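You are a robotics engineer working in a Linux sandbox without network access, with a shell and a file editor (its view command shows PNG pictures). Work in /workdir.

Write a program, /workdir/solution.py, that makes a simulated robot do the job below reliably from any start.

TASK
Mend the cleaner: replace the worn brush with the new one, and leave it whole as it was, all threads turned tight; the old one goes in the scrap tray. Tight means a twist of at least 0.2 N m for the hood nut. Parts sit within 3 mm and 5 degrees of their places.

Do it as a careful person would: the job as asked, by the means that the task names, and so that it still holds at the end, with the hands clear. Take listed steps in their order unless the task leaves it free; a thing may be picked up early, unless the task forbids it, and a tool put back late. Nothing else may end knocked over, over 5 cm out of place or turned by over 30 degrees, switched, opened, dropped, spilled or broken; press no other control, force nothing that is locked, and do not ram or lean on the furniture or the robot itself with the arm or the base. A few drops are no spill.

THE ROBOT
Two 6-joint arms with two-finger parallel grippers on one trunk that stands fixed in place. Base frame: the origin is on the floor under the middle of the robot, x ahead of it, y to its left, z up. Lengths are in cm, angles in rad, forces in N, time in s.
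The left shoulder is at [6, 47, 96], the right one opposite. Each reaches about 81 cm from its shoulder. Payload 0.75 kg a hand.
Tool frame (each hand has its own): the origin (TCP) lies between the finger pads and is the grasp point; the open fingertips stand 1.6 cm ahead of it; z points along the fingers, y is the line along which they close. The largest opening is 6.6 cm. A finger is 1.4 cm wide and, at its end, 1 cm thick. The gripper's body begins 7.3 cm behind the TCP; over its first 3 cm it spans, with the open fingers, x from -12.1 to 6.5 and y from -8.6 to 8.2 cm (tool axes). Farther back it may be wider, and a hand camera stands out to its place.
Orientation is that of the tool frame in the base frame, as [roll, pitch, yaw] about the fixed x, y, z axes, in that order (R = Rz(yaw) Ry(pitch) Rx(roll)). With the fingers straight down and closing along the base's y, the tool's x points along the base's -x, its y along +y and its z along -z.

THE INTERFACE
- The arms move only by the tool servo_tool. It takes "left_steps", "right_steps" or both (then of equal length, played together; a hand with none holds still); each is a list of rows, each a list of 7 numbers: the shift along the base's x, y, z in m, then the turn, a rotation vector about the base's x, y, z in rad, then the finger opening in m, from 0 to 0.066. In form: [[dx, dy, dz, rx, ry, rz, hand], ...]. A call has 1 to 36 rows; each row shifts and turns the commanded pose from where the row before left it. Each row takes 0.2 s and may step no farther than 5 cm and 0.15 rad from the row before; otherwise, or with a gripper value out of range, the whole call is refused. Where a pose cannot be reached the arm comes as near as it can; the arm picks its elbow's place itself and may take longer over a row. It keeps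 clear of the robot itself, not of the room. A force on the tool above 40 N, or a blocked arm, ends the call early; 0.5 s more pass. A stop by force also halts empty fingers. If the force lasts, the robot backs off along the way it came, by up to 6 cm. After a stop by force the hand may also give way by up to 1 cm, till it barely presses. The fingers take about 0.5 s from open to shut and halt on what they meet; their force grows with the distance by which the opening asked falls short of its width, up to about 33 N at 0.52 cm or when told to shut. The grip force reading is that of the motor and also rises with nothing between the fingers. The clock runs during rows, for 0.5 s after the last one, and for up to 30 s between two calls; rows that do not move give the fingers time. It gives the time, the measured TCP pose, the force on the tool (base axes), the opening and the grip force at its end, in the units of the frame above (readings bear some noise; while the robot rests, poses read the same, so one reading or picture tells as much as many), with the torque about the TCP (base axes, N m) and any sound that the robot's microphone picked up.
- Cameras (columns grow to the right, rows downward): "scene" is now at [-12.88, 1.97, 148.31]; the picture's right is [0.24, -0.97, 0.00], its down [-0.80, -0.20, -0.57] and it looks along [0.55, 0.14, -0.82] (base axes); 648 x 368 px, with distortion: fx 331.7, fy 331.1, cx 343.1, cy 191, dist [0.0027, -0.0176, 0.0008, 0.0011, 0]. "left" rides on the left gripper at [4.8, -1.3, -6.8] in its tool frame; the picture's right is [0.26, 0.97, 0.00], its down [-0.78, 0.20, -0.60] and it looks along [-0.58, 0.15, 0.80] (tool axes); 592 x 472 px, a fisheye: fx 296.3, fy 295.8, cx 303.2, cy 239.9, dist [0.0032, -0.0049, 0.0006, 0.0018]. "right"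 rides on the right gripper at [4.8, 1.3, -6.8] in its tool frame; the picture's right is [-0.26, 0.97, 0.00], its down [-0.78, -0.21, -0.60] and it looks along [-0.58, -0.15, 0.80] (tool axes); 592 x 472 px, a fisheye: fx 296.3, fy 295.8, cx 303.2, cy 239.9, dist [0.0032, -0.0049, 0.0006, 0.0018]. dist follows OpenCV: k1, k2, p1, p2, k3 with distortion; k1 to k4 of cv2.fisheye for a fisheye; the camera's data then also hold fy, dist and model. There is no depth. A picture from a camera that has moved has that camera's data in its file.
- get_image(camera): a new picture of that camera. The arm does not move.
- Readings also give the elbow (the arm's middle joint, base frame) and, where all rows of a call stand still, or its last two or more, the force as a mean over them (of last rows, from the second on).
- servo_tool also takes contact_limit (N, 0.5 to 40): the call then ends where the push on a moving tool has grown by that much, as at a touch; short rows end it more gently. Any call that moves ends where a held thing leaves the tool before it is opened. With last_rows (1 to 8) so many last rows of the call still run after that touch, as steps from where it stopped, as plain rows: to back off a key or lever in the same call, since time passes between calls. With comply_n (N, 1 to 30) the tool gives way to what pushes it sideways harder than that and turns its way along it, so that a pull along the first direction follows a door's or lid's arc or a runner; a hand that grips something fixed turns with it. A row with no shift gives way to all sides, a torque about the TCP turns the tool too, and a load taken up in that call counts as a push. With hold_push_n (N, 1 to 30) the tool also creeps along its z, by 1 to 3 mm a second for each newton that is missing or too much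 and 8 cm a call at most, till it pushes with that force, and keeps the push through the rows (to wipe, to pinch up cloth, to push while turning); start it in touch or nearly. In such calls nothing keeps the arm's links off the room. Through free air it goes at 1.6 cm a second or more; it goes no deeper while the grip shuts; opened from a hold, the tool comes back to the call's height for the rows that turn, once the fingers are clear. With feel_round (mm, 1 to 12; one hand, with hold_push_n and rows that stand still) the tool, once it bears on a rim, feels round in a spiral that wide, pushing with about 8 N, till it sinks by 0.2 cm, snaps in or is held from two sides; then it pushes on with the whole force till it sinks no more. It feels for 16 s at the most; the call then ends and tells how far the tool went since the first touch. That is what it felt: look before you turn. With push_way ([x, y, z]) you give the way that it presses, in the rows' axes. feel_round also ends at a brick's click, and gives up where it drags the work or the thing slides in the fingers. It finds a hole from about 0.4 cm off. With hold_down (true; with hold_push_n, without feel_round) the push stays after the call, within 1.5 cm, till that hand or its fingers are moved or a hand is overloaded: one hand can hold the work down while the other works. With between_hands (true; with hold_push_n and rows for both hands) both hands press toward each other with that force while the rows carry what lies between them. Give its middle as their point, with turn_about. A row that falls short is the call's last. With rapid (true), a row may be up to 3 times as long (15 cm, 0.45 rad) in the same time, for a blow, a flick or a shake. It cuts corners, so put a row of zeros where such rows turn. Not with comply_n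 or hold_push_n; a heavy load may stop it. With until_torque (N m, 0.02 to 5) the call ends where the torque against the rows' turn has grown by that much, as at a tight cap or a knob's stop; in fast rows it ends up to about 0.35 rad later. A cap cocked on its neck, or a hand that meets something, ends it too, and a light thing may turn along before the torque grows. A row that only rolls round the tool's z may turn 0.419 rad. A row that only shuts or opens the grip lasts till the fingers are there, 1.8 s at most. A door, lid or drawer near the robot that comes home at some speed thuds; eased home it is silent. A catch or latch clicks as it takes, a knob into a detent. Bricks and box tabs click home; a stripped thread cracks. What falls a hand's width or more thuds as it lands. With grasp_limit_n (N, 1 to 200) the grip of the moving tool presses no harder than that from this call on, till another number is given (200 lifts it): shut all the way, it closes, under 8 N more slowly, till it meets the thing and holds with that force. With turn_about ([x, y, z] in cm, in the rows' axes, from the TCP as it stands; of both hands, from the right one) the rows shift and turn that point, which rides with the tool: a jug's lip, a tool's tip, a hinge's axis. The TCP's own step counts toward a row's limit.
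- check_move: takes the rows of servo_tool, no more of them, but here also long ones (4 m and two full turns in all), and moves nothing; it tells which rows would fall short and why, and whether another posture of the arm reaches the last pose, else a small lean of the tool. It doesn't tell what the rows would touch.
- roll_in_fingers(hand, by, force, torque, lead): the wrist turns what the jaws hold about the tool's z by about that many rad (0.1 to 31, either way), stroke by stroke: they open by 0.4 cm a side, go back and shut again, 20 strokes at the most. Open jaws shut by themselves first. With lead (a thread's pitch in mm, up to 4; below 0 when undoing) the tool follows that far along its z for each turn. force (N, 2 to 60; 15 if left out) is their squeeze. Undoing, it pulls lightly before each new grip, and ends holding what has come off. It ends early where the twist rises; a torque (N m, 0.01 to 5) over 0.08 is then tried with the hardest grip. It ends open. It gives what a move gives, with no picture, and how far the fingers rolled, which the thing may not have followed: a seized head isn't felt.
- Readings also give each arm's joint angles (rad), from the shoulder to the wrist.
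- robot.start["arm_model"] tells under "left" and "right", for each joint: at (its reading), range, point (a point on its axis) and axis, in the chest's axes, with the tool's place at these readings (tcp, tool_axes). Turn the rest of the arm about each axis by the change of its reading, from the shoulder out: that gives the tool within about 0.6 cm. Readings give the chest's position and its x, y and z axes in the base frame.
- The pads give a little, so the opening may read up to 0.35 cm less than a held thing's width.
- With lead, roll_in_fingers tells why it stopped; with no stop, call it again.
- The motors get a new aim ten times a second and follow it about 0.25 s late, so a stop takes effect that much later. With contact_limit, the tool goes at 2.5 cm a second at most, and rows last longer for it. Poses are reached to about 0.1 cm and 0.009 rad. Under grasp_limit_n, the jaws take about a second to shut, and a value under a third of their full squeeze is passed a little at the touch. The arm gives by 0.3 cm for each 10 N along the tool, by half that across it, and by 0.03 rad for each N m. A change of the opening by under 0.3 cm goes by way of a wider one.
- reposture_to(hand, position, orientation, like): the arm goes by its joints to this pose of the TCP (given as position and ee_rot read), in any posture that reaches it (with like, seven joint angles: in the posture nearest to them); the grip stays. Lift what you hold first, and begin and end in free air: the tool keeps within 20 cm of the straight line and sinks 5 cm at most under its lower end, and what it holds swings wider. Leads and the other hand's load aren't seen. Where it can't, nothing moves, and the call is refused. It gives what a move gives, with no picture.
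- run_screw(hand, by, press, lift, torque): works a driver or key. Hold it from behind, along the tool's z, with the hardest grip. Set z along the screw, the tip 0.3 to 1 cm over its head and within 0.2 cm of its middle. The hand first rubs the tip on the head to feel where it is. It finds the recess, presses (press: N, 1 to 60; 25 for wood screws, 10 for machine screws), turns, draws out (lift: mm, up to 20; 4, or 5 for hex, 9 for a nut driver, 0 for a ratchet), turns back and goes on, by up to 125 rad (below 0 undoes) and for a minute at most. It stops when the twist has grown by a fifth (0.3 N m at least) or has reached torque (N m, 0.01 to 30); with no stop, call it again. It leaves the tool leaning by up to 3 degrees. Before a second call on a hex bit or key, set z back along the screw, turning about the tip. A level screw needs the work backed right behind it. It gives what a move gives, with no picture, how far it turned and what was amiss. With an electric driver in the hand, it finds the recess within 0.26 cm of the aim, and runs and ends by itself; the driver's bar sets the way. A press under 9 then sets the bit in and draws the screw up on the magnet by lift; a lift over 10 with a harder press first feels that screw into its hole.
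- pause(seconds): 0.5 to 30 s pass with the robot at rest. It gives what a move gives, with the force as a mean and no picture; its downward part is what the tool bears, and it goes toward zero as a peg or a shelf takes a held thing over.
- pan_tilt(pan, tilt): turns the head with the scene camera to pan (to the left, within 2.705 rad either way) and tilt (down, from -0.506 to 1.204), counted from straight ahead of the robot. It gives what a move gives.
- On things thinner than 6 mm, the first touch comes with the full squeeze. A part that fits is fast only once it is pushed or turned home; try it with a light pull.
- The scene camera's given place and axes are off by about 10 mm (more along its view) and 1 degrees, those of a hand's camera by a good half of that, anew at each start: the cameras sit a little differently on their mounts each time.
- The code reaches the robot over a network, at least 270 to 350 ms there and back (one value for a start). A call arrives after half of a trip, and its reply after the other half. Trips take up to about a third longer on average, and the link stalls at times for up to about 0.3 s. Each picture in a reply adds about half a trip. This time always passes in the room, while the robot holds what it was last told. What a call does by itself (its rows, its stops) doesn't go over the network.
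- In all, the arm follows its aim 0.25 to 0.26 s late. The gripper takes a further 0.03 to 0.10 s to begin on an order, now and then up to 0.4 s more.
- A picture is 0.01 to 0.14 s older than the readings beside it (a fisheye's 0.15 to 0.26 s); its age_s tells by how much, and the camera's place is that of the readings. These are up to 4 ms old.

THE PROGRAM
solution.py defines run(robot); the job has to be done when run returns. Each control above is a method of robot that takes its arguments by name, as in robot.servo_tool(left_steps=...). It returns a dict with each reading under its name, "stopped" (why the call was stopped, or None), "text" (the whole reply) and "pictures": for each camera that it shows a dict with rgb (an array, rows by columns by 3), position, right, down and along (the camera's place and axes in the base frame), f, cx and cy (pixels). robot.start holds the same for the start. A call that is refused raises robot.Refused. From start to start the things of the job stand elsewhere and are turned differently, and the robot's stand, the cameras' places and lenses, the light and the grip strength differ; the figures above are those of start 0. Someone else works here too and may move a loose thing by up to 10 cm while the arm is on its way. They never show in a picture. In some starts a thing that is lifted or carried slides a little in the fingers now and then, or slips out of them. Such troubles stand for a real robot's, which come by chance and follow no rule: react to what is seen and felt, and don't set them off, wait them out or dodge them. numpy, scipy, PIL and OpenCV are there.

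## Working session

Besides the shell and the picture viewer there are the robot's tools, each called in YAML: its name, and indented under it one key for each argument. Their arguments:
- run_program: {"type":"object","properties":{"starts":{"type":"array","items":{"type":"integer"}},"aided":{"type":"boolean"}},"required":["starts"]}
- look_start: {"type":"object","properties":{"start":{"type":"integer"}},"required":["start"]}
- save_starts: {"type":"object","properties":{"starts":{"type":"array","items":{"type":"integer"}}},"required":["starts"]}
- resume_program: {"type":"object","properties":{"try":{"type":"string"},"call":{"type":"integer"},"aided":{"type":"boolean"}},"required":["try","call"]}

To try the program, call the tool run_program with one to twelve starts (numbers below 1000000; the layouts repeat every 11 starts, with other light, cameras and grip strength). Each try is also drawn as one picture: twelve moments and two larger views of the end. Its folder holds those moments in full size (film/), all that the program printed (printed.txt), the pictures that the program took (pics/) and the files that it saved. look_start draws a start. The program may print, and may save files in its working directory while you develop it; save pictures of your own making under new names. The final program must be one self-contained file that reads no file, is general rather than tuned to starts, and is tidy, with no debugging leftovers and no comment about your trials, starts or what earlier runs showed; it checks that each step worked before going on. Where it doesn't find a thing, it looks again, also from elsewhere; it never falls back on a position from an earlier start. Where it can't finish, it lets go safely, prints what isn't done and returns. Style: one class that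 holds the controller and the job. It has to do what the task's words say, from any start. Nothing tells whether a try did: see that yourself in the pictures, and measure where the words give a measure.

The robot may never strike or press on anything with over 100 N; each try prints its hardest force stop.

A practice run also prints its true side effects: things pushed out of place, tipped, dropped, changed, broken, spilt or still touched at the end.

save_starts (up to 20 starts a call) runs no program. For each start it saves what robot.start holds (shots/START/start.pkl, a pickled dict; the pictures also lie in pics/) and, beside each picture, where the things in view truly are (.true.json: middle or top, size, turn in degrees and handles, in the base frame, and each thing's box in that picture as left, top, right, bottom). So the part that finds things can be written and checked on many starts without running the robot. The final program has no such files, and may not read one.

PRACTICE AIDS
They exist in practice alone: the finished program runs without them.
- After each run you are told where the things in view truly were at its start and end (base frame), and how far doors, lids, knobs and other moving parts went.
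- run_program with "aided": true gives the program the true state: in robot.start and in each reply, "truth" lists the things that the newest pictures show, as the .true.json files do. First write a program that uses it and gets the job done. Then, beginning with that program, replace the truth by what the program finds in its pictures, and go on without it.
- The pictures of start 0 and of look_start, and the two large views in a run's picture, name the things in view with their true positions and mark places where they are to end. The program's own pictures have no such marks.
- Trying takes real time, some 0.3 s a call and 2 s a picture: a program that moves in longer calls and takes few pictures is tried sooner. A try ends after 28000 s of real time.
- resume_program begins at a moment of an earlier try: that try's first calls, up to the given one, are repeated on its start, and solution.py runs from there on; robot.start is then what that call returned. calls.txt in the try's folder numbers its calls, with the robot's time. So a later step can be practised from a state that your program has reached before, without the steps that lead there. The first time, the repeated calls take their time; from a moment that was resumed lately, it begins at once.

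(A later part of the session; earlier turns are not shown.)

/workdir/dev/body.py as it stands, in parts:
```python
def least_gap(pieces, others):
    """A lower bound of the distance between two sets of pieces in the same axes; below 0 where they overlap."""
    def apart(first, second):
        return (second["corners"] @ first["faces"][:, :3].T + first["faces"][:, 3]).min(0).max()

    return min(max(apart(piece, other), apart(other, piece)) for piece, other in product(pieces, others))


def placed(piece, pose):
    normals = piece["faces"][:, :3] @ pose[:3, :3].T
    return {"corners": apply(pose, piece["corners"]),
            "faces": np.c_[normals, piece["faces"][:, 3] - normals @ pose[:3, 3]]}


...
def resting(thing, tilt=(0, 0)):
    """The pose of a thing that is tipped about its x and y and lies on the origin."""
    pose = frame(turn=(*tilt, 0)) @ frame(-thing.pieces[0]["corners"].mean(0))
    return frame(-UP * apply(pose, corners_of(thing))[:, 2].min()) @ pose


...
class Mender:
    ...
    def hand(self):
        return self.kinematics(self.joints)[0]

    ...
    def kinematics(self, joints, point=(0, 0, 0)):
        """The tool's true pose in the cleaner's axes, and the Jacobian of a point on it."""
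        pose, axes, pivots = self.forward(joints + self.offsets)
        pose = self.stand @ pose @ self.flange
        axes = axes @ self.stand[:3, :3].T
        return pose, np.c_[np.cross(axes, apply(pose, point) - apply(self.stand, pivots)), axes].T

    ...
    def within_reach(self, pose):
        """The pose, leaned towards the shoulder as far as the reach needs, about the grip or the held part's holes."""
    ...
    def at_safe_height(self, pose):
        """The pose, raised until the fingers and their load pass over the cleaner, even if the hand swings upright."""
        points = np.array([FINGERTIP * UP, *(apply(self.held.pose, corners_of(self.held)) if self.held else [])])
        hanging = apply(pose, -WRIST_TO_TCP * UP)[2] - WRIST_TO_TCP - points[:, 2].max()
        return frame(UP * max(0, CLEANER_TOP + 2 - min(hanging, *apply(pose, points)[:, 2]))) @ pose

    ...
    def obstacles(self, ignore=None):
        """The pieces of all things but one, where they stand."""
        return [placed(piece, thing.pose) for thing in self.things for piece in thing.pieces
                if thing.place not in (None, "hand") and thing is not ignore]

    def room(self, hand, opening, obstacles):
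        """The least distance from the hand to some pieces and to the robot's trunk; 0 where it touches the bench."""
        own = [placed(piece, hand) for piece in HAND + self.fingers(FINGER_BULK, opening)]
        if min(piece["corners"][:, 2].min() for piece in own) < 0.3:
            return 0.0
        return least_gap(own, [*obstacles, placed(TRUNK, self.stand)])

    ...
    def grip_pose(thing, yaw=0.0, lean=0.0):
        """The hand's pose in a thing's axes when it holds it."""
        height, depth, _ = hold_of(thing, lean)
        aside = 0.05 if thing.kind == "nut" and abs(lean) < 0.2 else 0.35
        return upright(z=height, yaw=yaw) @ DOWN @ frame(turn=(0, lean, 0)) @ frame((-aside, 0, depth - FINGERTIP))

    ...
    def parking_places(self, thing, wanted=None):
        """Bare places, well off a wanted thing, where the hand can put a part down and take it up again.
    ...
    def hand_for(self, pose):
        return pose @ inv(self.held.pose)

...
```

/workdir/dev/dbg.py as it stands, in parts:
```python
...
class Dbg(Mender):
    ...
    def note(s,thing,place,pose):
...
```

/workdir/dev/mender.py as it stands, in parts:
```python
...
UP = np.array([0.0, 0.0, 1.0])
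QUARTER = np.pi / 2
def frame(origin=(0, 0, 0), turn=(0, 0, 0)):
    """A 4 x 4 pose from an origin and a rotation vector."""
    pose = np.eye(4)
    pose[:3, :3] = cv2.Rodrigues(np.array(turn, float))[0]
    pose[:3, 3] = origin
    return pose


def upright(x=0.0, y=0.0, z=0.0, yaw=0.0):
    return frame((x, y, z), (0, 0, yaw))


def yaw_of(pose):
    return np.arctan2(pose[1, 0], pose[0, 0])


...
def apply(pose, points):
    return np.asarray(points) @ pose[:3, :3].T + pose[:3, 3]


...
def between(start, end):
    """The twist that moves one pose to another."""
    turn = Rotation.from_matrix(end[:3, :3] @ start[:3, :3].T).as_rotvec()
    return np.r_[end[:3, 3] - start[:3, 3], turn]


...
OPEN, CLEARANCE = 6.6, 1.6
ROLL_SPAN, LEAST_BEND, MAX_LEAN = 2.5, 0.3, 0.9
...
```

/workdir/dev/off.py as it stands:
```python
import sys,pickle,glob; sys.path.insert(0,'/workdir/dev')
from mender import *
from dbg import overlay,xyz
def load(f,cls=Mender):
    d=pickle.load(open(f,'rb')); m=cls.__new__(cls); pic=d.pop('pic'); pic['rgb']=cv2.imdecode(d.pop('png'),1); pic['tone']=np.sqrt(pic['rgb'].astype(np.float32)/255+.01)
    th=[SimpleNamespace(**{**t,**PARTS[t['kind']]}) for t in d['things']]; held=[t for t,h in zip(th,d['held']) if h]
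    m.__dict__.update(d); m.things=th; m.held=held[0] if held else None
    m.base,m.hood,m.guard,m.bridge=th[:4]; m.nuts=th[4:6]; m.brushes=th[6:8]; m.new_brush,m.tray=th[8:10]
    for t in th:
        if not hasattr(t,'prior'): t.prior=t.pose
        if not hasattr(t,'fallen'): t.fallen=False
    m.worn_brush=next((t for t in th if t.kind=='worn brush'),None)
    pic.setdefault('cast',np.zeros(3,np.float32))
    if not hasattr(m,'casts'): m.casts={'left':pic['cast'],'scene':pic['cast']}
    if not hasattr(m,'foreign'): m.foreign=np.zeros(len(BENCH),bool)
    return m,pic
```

```bash
cd /workdir/dev; ls ../runs | grep -E "^041" | tr '\n' ' '; cat > t_tip.py <<'EOF'
import os; os.environ['OMP_NUM_THREADS']='1'
import time,glob
from off import *
np.set_printoptions(precision=2,suppress=True,linewidth=200)
class M(Mender):
    def solve(self, goal, joints):
        for _ in range(60):
            pose, jacobian = self.kinematics(joints)
            error = between(pose, goal)
            if norm(error) < 1e-4:
                return joints if np.all((self.limits.T - joints) * [[-1], [1]] > 0.05) else None
            step = np.linalg.solve(jacobian, error)
            joints = joints + step / max(1, np.abs(step[:5]).max() / 0.2)
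            joints[2] = max(joints[2], 0.1)
            if joints[4]<0: joints[3:]+=[np.pi,-2*joints[4],np.pi]
            joints[3:] = (joints[3:] + np.pi) % (2 * np.pi) - np.pi
        return None
for run in sorted(glob.glob('/workdir/runs/041_start*'))[:11]:
    ck=glob.glob(run+'/ck10_*.pkl')
    if not ck: continue
    n=int(ck[0].split('_')[-1][:-4]); f=[p for p in sorted(glob.glob(run+'/ov/*.pkl')) if int(p[-8:-4])>n][0]
    m,pic=load(f,M); h=m.hood
    if run.endswith('163'): print(m.limits.T)
    MID=frame(3.05*UP); res=[]
    for gy in (0,np.pi):
        grip=MID@frame(turn=(QUARTER,0,0))@inv(MID)@m.grip_pose(h,gy)
        m.note(h,'hand',inv(grip)); obs=m.obstacles(); t0=time.time(); ok=[]
        places=list(islice(m.parking_places(h),0,200,5))
        for tilt,place,yaw in product((.4,-.4),places,np.arange(24)*np.pi/12):
            pose=frame(.7*UP)@place@upright(yaw=yaw)@resting(h,(tilt,0)); hand=m.hand_for(pose)
            if -hand[2,2]<.25 or hand[1,2]>-.2 or not np.allclose(m.within_reach(hand),hand): continue
            if least_gap([placed(h.pieces[0],pose)],obs)<1.5 or m.room(hand,OPEN,obs)<.3: continue
            qs=[m.solve(m.within_reach(g),m.joints) for g in (frame(-1.2*UP)@hand,m.at_safe_height(hand))]
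            if all(q is not None and q[4]>LEAST_BEND and abs(q[5])<2.7 for q in qs): ok.append((abs(qs[0][3]),place[:2,3],np.degrees(yaw_of(pose)),*qs))
        print(run[-3:],int(run[-3:])%11,apply(m.stand,m.pivots[1]),len(ok),'%.0fs'%(time.time()-t0),'min:',*(min(ok,key=lambda o:o[0])[1:] if ok else []),'| first:',*(ok[0][1:] if ok else []))
EOF
python3 t_tip.py
```

```text
041_start163 041_start164 041_start165 041_start166 041_start167 041_start168 041_start169 041_start170 041_start171 041_start172 041_start173 041_start174 [[-3.05 -1.82  0.03 -3.05 -1.83 -3.05]
 [ 3.05  1.22  3.11  3.05  2.2   3.05]]
163 9 [-11.91  52.35  22.24] 11 5s min: [-5. 15.] 105.0 [0.08 0.83 1.77 0.99 1.41 2.07] [0.08 0.25 1.66 1.02 1.79 2.66] | first: [-1. 15.] 119.99999999999999 [-0.04  0.79  1.87  1.12  1.32  2.05] [-0.04  0.18  1.76  1.08  1.66  2.7 ]
163 9 [-11.91  52.35  22.24] 74 5s min: [-5. 15.] 105.0 [ 0.09  0.84  1.76  1.    1.41 -1.06] [ 0.09  0.26  1.65  1.03  1.78 -0.48] | first: [ 0. 10.] 180.0 [ 0.27  0.66  2.43  2.62  1.1  -1.53] [ 0.27 -0.28  2.3   1.56  0.43 -0.19]
164 10 [-13.07  57.49  22.16] 23 8s min: [ 1. 15.] -105.0 [ 0.92  0.77  1.94 -1.43  1.18  1.19] [ 0.92  0.13  1.82 -1.16  1.34  0.41] | first: [ 3. 13.] -150.00000000000003 [ 0.56  0.67  2.34 -2.75  1.07  1.61] [ 0.56 -0.19  2.21 -1.61  0.3   0.32]
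164 10 [-13.07  57.49  22.16] 126 8s min: [ 5. 15.] 105.0 [-0.03  1.1   1.12  1.    1.72 -0.73] [-0.03  0.67  0.97  1.15  2.04 -0.22] | first: [ 2. 10.] 180.0 [ 0.25  0.7   2.21  2.64  0.99 -1.36] [ 0.25 -0.08  2.09  1.62  0.48 -0.12]
165 0 [-12.32  52.6   22.51] 20 6s min: [ 4. 15.] 105.0 [-0.06  0.97  1.42  0.87  1.64  2.18] [-0.06  0.48  1.31  0.99  2.01  2.68] | first: [-3. 14.] 105.0 [0.06 0.89 1.64 0.96 1.5  2.12] [0.06 0.33 1.54 1.02 1.86 2.67]
165 0 [-12.32  52.6   22.51] 107 6s min: [ 4. 15.] 105.0 [-0.06  0.98  1.4   0.88  1.63 -0.96] [-0.06  0.49  1.29  1.    2.   -0.45] | first: [ 0. 10.] 180.0 [ 0.27  0.68  2.4   2.61  1.13 -1.54] [ 0.27 -0.26  2.28  1.58  0.48 -0.23]
166 1 [-7.23 57.1  22.06] 33 7s min: [ 7. 14.] -105.0 [ 0.95  0.79  1.9  -1.51  1.14  1.12] [ 0.95  0.16  1.79 -1.25  1.3   0.35] | first: [ 8. 14.] -135.00000000000006 [ 0.78  0.69  2.28 -2.34  1.03  1.47] [ 0.78 -0.14  2.16 -1.49  0.67  0.27]
166 1 [-7.23 57.1  22.06] 55 7s min: [ 4. 15.] 105.0 [ 0.09  0.97  1.42  0.97  1.52 -0.88] [ 0.09  0.48  1.29  1.05  1.85 -0.35] | first: [ 8. 13.] 180.0 [ 0.21  0.68  2.3   2.5   1.01 -1.44] [ 0.21 -0.16  2.17  1.5   0.5  -0.16]
169 4 [-7.14 57.19 22.17] 0 7s min: | first:
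169 4 [-7.14 57.19 22.17] 74 6s min: [ 5. 15.] 105.0 [ 0.09  0.99  1.39  0.93  1.54 -0.9 ] [ 0.09  0.51  1.26  1.01  1.87 -0.38] | first: [ 5. 13.] 180.0 [ 0.32  0.68  2.36  2.59  1.06 -1.52] [ 0.32 -0.21  2.23  1.53  0.41 -0.21]
170 5 [-8.52 58.25 22.25] 1 8s min: [ 2. 14.] -105.0 [ 1.02  0.81  1.84 -1.37  1.26  1.06] [ 1.02  0.2   1.73 -1.17  1.46  0.35] | first: [ 2. 14.] -105.0 [ 1.02  0.81  1.84 -1.37  1.26  1.06] [ 1.02  0.2   1.73 -1.17  1.46  0.35]
170 5 [-8.52 58.25 22.25] 88 7s min: [-5. 15.] 105.0 [ 0.22  0.89  1.62  1.14  1.46 -0.95] [ 0.22  0.35  1.51  1.13  1.76 -0.37] | first: [ 0. 10.] 180.0 [ 0.47  0.68  2.29  2.85  1.06 -1.5 ] [ 0.47 -0.14  2.16  1.72  0.33 -0.22]
171 6 [-11.69  46.67  22.33] 21 4s min: [-2. 15.] 105.0 [-0.08  0.8   1.85  0.91  1.41  1.94] [-0.08  0.19  1.74  0.98  1.87  2.51] | first: [-2. 15.] 105.0 [-0.08  0.8   1.85  0.91  1.41  1.94] [-0.08  0.19  1.74  0.98  1.87  2.51]
171 6 [-11.69  46.67  22.33] 54 6s min: [-3. 14.] 105.0 [-0.04  0.8   1.84  0.96  1.39 -1.18] [-0.04  0.19  1.73  1.01  1.82 -0.6 ] | first: [ 2. 10.] 180.0 [ 0.06  0.67  2.54  2.49  1.18 -1.65] [ 0.06 -0.4   2.39  1.5   0.59 -0.22]
172 7 [-12.44  57.44  22.41] 5 5s min: [-21. -10.] -149.99999999999997 [ 1.16  1.1   1.12 -1.65  0.8   0.53] [ 1.16  0.66  0.99 -1.14  0.91 -0.23] | first: [-17. -11.] -150.00000000000003 [ 1.08  1.09  1.15 -1.72  0.74  0.56] [ 1.08  0.65  1.01 -1.13  0.83 -0.26]
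172 7 [-12.44  57.44  22.41] 15 5s min: [-5. 15.] 105.0 [ 0.15  0.93  1.53  1.04  1.47 -0.97] [ 0.15  0.41  1.42  1.07  1.79 -0.42] | first: [-5. 15.] 105.0 [ 0.15  0.93  1.53  1.04  1.47 -0.97] [ 0.15  0.41  1.42  1.07  1.79 -0.42]
173 8 [-7.42 57.29 22.31] 5 7s min: [ 5. 15.] -105.0 [ 0.99  0.78  1.93 -1.45  1.16  1.08] [ 0.99  0.13  1.82 -1.22  1.35  0.32] | first: [ 7. 15.] -105.0 [ 0.94  0.77  1.95 -1.51  1.14  1.09] [ 0.94  0.12  1.84 -1.23  1.3   0.3 ]
173 8 [-7.42 57.29 22.31] 99 6s min: [ 5. 15.] 105.0 [ 0.07  0.99  1.38  0.98  1.55 -0.93] [ 0.07  0.5   1.26  1.07  1.88 -0.4 ] | first: [-1. 14.] 105.0 [ 0.18  0.92  1.54  1.07  1.44 -0.97] [ 0.18  0.4   1.43  1.09  1.75 -0.41]
```

```bash
cd /workdir/dev; cp geo.py geo_v8.py; grep -n "def resting" geo.py body.py; grep -n "^PARTS\|^class Mender\|def levelled" geo.py body.py; sed -n '/    def fit_mount/,/    def measure_held/p' body.py | sed -n 14,32p
```

```text
body.py:52:def resting(thing, tilt=(0, 0)):
body.py:35:def levelled(thing):
body.py:100:PARTS = {
body.py:170:class Mender:
                normal += rows.T @ (rows * weight[:, None])
                pull += rows.T @ (weight * offset)
            mount = moved(mount, np.linalg.solve(normal, pull))
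        return np.concatenate(found).mean(), mount

    def look(self, reach=7, picture=None):
        """Measures the cleaner and the held part in a new picture, and corrects the arm's model by it.

        The model is a Kalman filter over the joints' offsets, the robot's stand and the hand's seat on the wrist.
        """
        picture = picture or self.take_picture()
        self.doubt[:6, :6] += spread(*(0.0005 + 0.004 * np.abs(self.joints - self.last_seen_from)))
        self.last_seen_from = self.joints
        hand, jacobian = self.kinematics(self.joints, self.mount[:3, 3])
        expected, axes = hand @ self.mount, hand[:3, :3].T
        effects = np.c_[jacobian, np.eye(6)[:, :3], np.r_[np.cross(UP, expected[:3, 3]), UP],
                        np.c_[axes, 0 * axes].T, np.c_[np.cross(axes, expected[:3, 3] - hand[:3, 3]), axes].T]
        before = effects @ self.doubt @ effects.T + spread(*[0.03] * 3, *[0.0012] * 3)
        after = self.fit_cleaner(picture, before, reach, expected)
```

```bash
cd /workdir; ls -la . dev | head -120; cat solution.py | head; cat dev/cfg.json; wc dev/*.py | tail -40
```

```text
.:
total 48
drwxr-xr-x   7 agent agent  4096 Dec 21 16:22 .
drwxr-xr-x  22 root  root   4096 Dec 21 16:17 ..
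drwxr-xr-x   3 agent agent  4096 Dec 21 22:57 dev
drwxr-xr-x   2 agent agent  4096 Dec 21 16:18 pics
drwxr-xr-x 211 agent agent 12288 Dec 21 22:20 runs
drwxr-xr-x 113 agent agent  4096 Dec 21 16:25 shots
-rw-r--r--   1 agent agent    66 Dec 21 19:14 solution.py
drwxr-xr-x   3 agent agent  4096 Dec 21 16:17 start0

dev:
total 1172
drwxr-xr-x 3 agent agent  4096 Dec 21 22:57 .
drwxr-xr-x 7 agent agent  4096 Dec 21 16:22 ..
drwxr-xr-x 2 agent agent  4096 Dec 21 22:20 __pycache__
-rw-r--r-- 1 agent agent   877 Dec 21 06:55 am.pkl
-rw-r--r-- 1 agent agent  1055 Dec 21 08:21 b2.py
-rw-r--r-- 1 agent agent  1227 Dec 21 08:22 b3.py
-rw-r--r-- 1 agent agent  1284 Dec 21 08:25 b4.py
-rw-r--r-- 1 agent agent   872 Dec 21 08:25 b5.py
-rw-r--r-- 1 agent agent  2530 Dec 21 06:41 ba.py
-rw-r--r-- 1 agent agent  5804 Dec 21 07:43 ba2.py
-rw-r--r-- 1 agent agent  1735 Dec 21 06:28 base.py
-rw-r--r-- 1 agent agent   819 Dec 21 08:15 bias.py
-rw-r--r-- 1 agent agent 76124 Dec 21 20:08 body.py
-rw-r--r-- 1 agent agent 58582 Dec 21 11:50 body_v1.py
-rw-r--r-- 1 agent agent 66293 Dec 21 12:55 body_v2.py
-rw-r--r-- 1 agent agent 67482 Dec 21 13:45 body_v3.py
-rw-r--r-- 1 agent agent 70421 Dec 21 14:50 body_v4.py
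-rw-r--r-- 1 agent agent 71984 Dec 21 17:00 body_v5.py
-rw-r--r-- 1 agent agent 74667 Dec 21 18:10 body_v6.py
-rw-r--r-- 1 agent agent 75341 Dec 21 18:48 body_v7.py
-rw-r--r-- 1 agent agent 76124 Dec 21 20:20 body_v8.py
-rwxr-xr-x 1 agent agent   196 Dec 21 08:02 build.sh
-rw-r--r-- 1 agent agent   100 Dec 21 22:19 cfg.json
-rw-r--r-- 1 agent agent 72065 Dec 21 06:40 cl.pkl
-rw-r--r-- 1 agent agent   938 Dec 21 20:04 crop.py
-rw-r--r-- 1 agent agent  3004 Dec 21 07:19 ctl.py
-rw-r--r-- 1 agent agent 10462 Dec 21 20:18 dbg.py
-rw-r--r-- 1 agent agent  1644 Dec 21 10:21 dims.py
-rw-r--r-- 1 agent agent   927 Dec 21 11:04 drops.py
-rw-r--r-- 1 agent agent   496 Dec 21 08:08 ed.py
-rw-r--r-- 1 agent agent  1461 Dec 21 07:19 ex.py
-rw-r--r-- 1 agent agent 11976 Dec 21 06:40 fc.txt
-rw-r--r-- 1 agent agent   962 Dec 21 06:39 finger.pkl
-rw-r--r-- 1 agent agent  2896 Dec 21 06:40 fitcleaner.py
-rw-r--r-- 1 agent agent  2395 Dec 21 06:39 fitfinger.py
-rw-r--r-- 1 agent agent  8525 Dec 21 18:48 geo.py
-rw-r--r-- 1 agent agent  8525 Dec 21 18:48 geo_v7.py
-rw-r--r-- 1 agent agent  8525 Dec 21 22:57 geo_v8.py
-rw-r--r-- 1 agent agent   833 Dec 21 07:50 handv.py
-rw-r--r-- 1 agent agent   976 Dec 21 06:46 kin.py
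-rw-r--r-- 1 agent agent 84649 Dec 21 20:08 mender.py
-rw-r--r-- 1 agent agent   754 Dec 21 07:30 mont.py
-rw-r--r-- 1 agent agent   800 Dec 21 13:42 moves.py
-rw-r--r-- 1 agent agent  1000 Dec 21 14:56 off.py
-rw-r--r-- 1 agent agent  1049 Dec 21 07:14 ortho.py
-rw-r--r-- 1 agent agent  1465 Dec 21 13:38 plan.py
-rw-r--r-- 1 agent agent   579 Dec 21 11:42 raw.py
-rw-r--r-- 1 agent agent  1118 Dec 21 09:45 replay.py
-rw-r--r-- 1 agent agent   446 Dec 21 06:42 showlog.py
-rw-r--r-- 1 agent agent 83866 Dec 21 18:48 single_v7.py
-rwxr-xr-x 1 agent agent   219 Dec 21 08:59 sl
-rw-r--r-- 1 agent agent   536 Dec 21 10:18 slides.py
-rw-r--r-- 1 agent agent   892 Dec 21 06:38 t1.py
-rw-r--r-- 1 agent agent   896 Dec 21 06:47 t2.py
-rw-r--r-- 1 agent agent   803 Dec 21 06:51 t3.py
-rw-r--r-- 1 agent agent  1251 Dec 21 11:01 t_cal.py
-rw-r--r-- 1 agent agent  1526 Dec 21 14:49 t_col.py
-rw-r--r-- 1 agent agent  1599 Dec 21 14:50 t_col2.py
-rw-r--r-- 1 agent agent  1382 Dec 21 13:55 t_drag.py
-rw-r--r-- 1 agent agent   587 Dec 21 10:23 t_first.py
-rw-r--r-- 1 agent agent  1422 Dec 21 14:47 t_head.py
-rw-r--r-- 1 agent agent  1329 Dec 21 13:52 t_park.py
-rw-r--r-- 1 agent agent  1636 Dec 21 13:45 t_spot.py
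-rw-r--r-- 1 agent agent  2170 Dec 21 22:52 t_tip.py
-rw-r--r-- 1 agent agent  5328 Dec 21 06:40 vis.py
-rw-r--r-- 1 agent agent  1932 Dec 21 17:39 x_lie.py
-rw-r--r-- 1 agent agent  1503 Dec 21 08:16 x_moves.py
-rw-r--r-- 1 agent agent  2129 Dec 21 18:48 x_scen.py
-rw-r--r-- 1 agent agent   806 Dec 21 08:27 x_tight.py
-rw-r--r-- 1 agent agent   594 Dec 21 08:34 x_tight2.py
-rw-r--r-- 1 agent agent  2633 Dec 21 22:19 x_tip.py
-rw-r--r-- 1 agent agent   425 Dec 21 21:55 x_tip2.py
import sys
sys.path.insert(0, '/workdir/dev')
from dbg import run
{"truth":2,"exp":"x_tip","split":1,"pkl":0,"trials":[[1.2,1.0,1.25],[1.6,0.7,1.25],[1.2,1.4,1.25]]}
    20     76   1461 dev/ex.py
    48    160   2896 dev/fitcleaner.py
    40    145   2395 dev/fitfinger.py
   198   1159   8525 dev/geo.py
   198   1159   8525 dev/geo_v7.py
   198   1159   8525 dev/geo_v8.py
    13     36    833 dev/handv.py
    20     50    976 dev/kin.py
  1615   9971  84649 dev/mender.py
    18     53    754 dev/mont.py
    12     76    800 dev/moves.py
    16     72   1000 dev/off.py
    16     41   1049 dev/ortho.py
    25     97   1465 dev/plan.py
     9     35    579 dev/raw.py
    16     70   1118 dev/replay.py
     7     23    446 dev/showlog.py
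  1602   9870  83866 dev/single_v7.py
    11     43    536 dev/slides.py
    13     45    892 dev/t1.py
    15     51    896 dev/t2.py
    12     55    803 dev/t3.py
    24     72   1251 dev/t_cal.py
    23     83   1526 dev/t_col.py
    24     85   1599 dev/t_col2.py
    18     61   1382 dev/t_drag.py
    14     41    587 dev/t_first.py
    24     94   1422 dev/t_head.py
    24     91   1329 dev/t_park.py
    31    107   1636 dev/t_spot.py
    35    162   2170 dev/t_tip.py
    96    251   5328 dev/vis.py
    37    125   1932 dev/x_lie.py
    25     73   1503 dev/x_moves.py
    39    123   2129 dev/x_scen.py
    14     49    806 dev/x_tight.py
    13     42    594 dev/x_tight2.py
    54    152   2633 dev/x_tip.py
    11     29    425 dev/x_tip2.py
 17005 101265 911056 total
```

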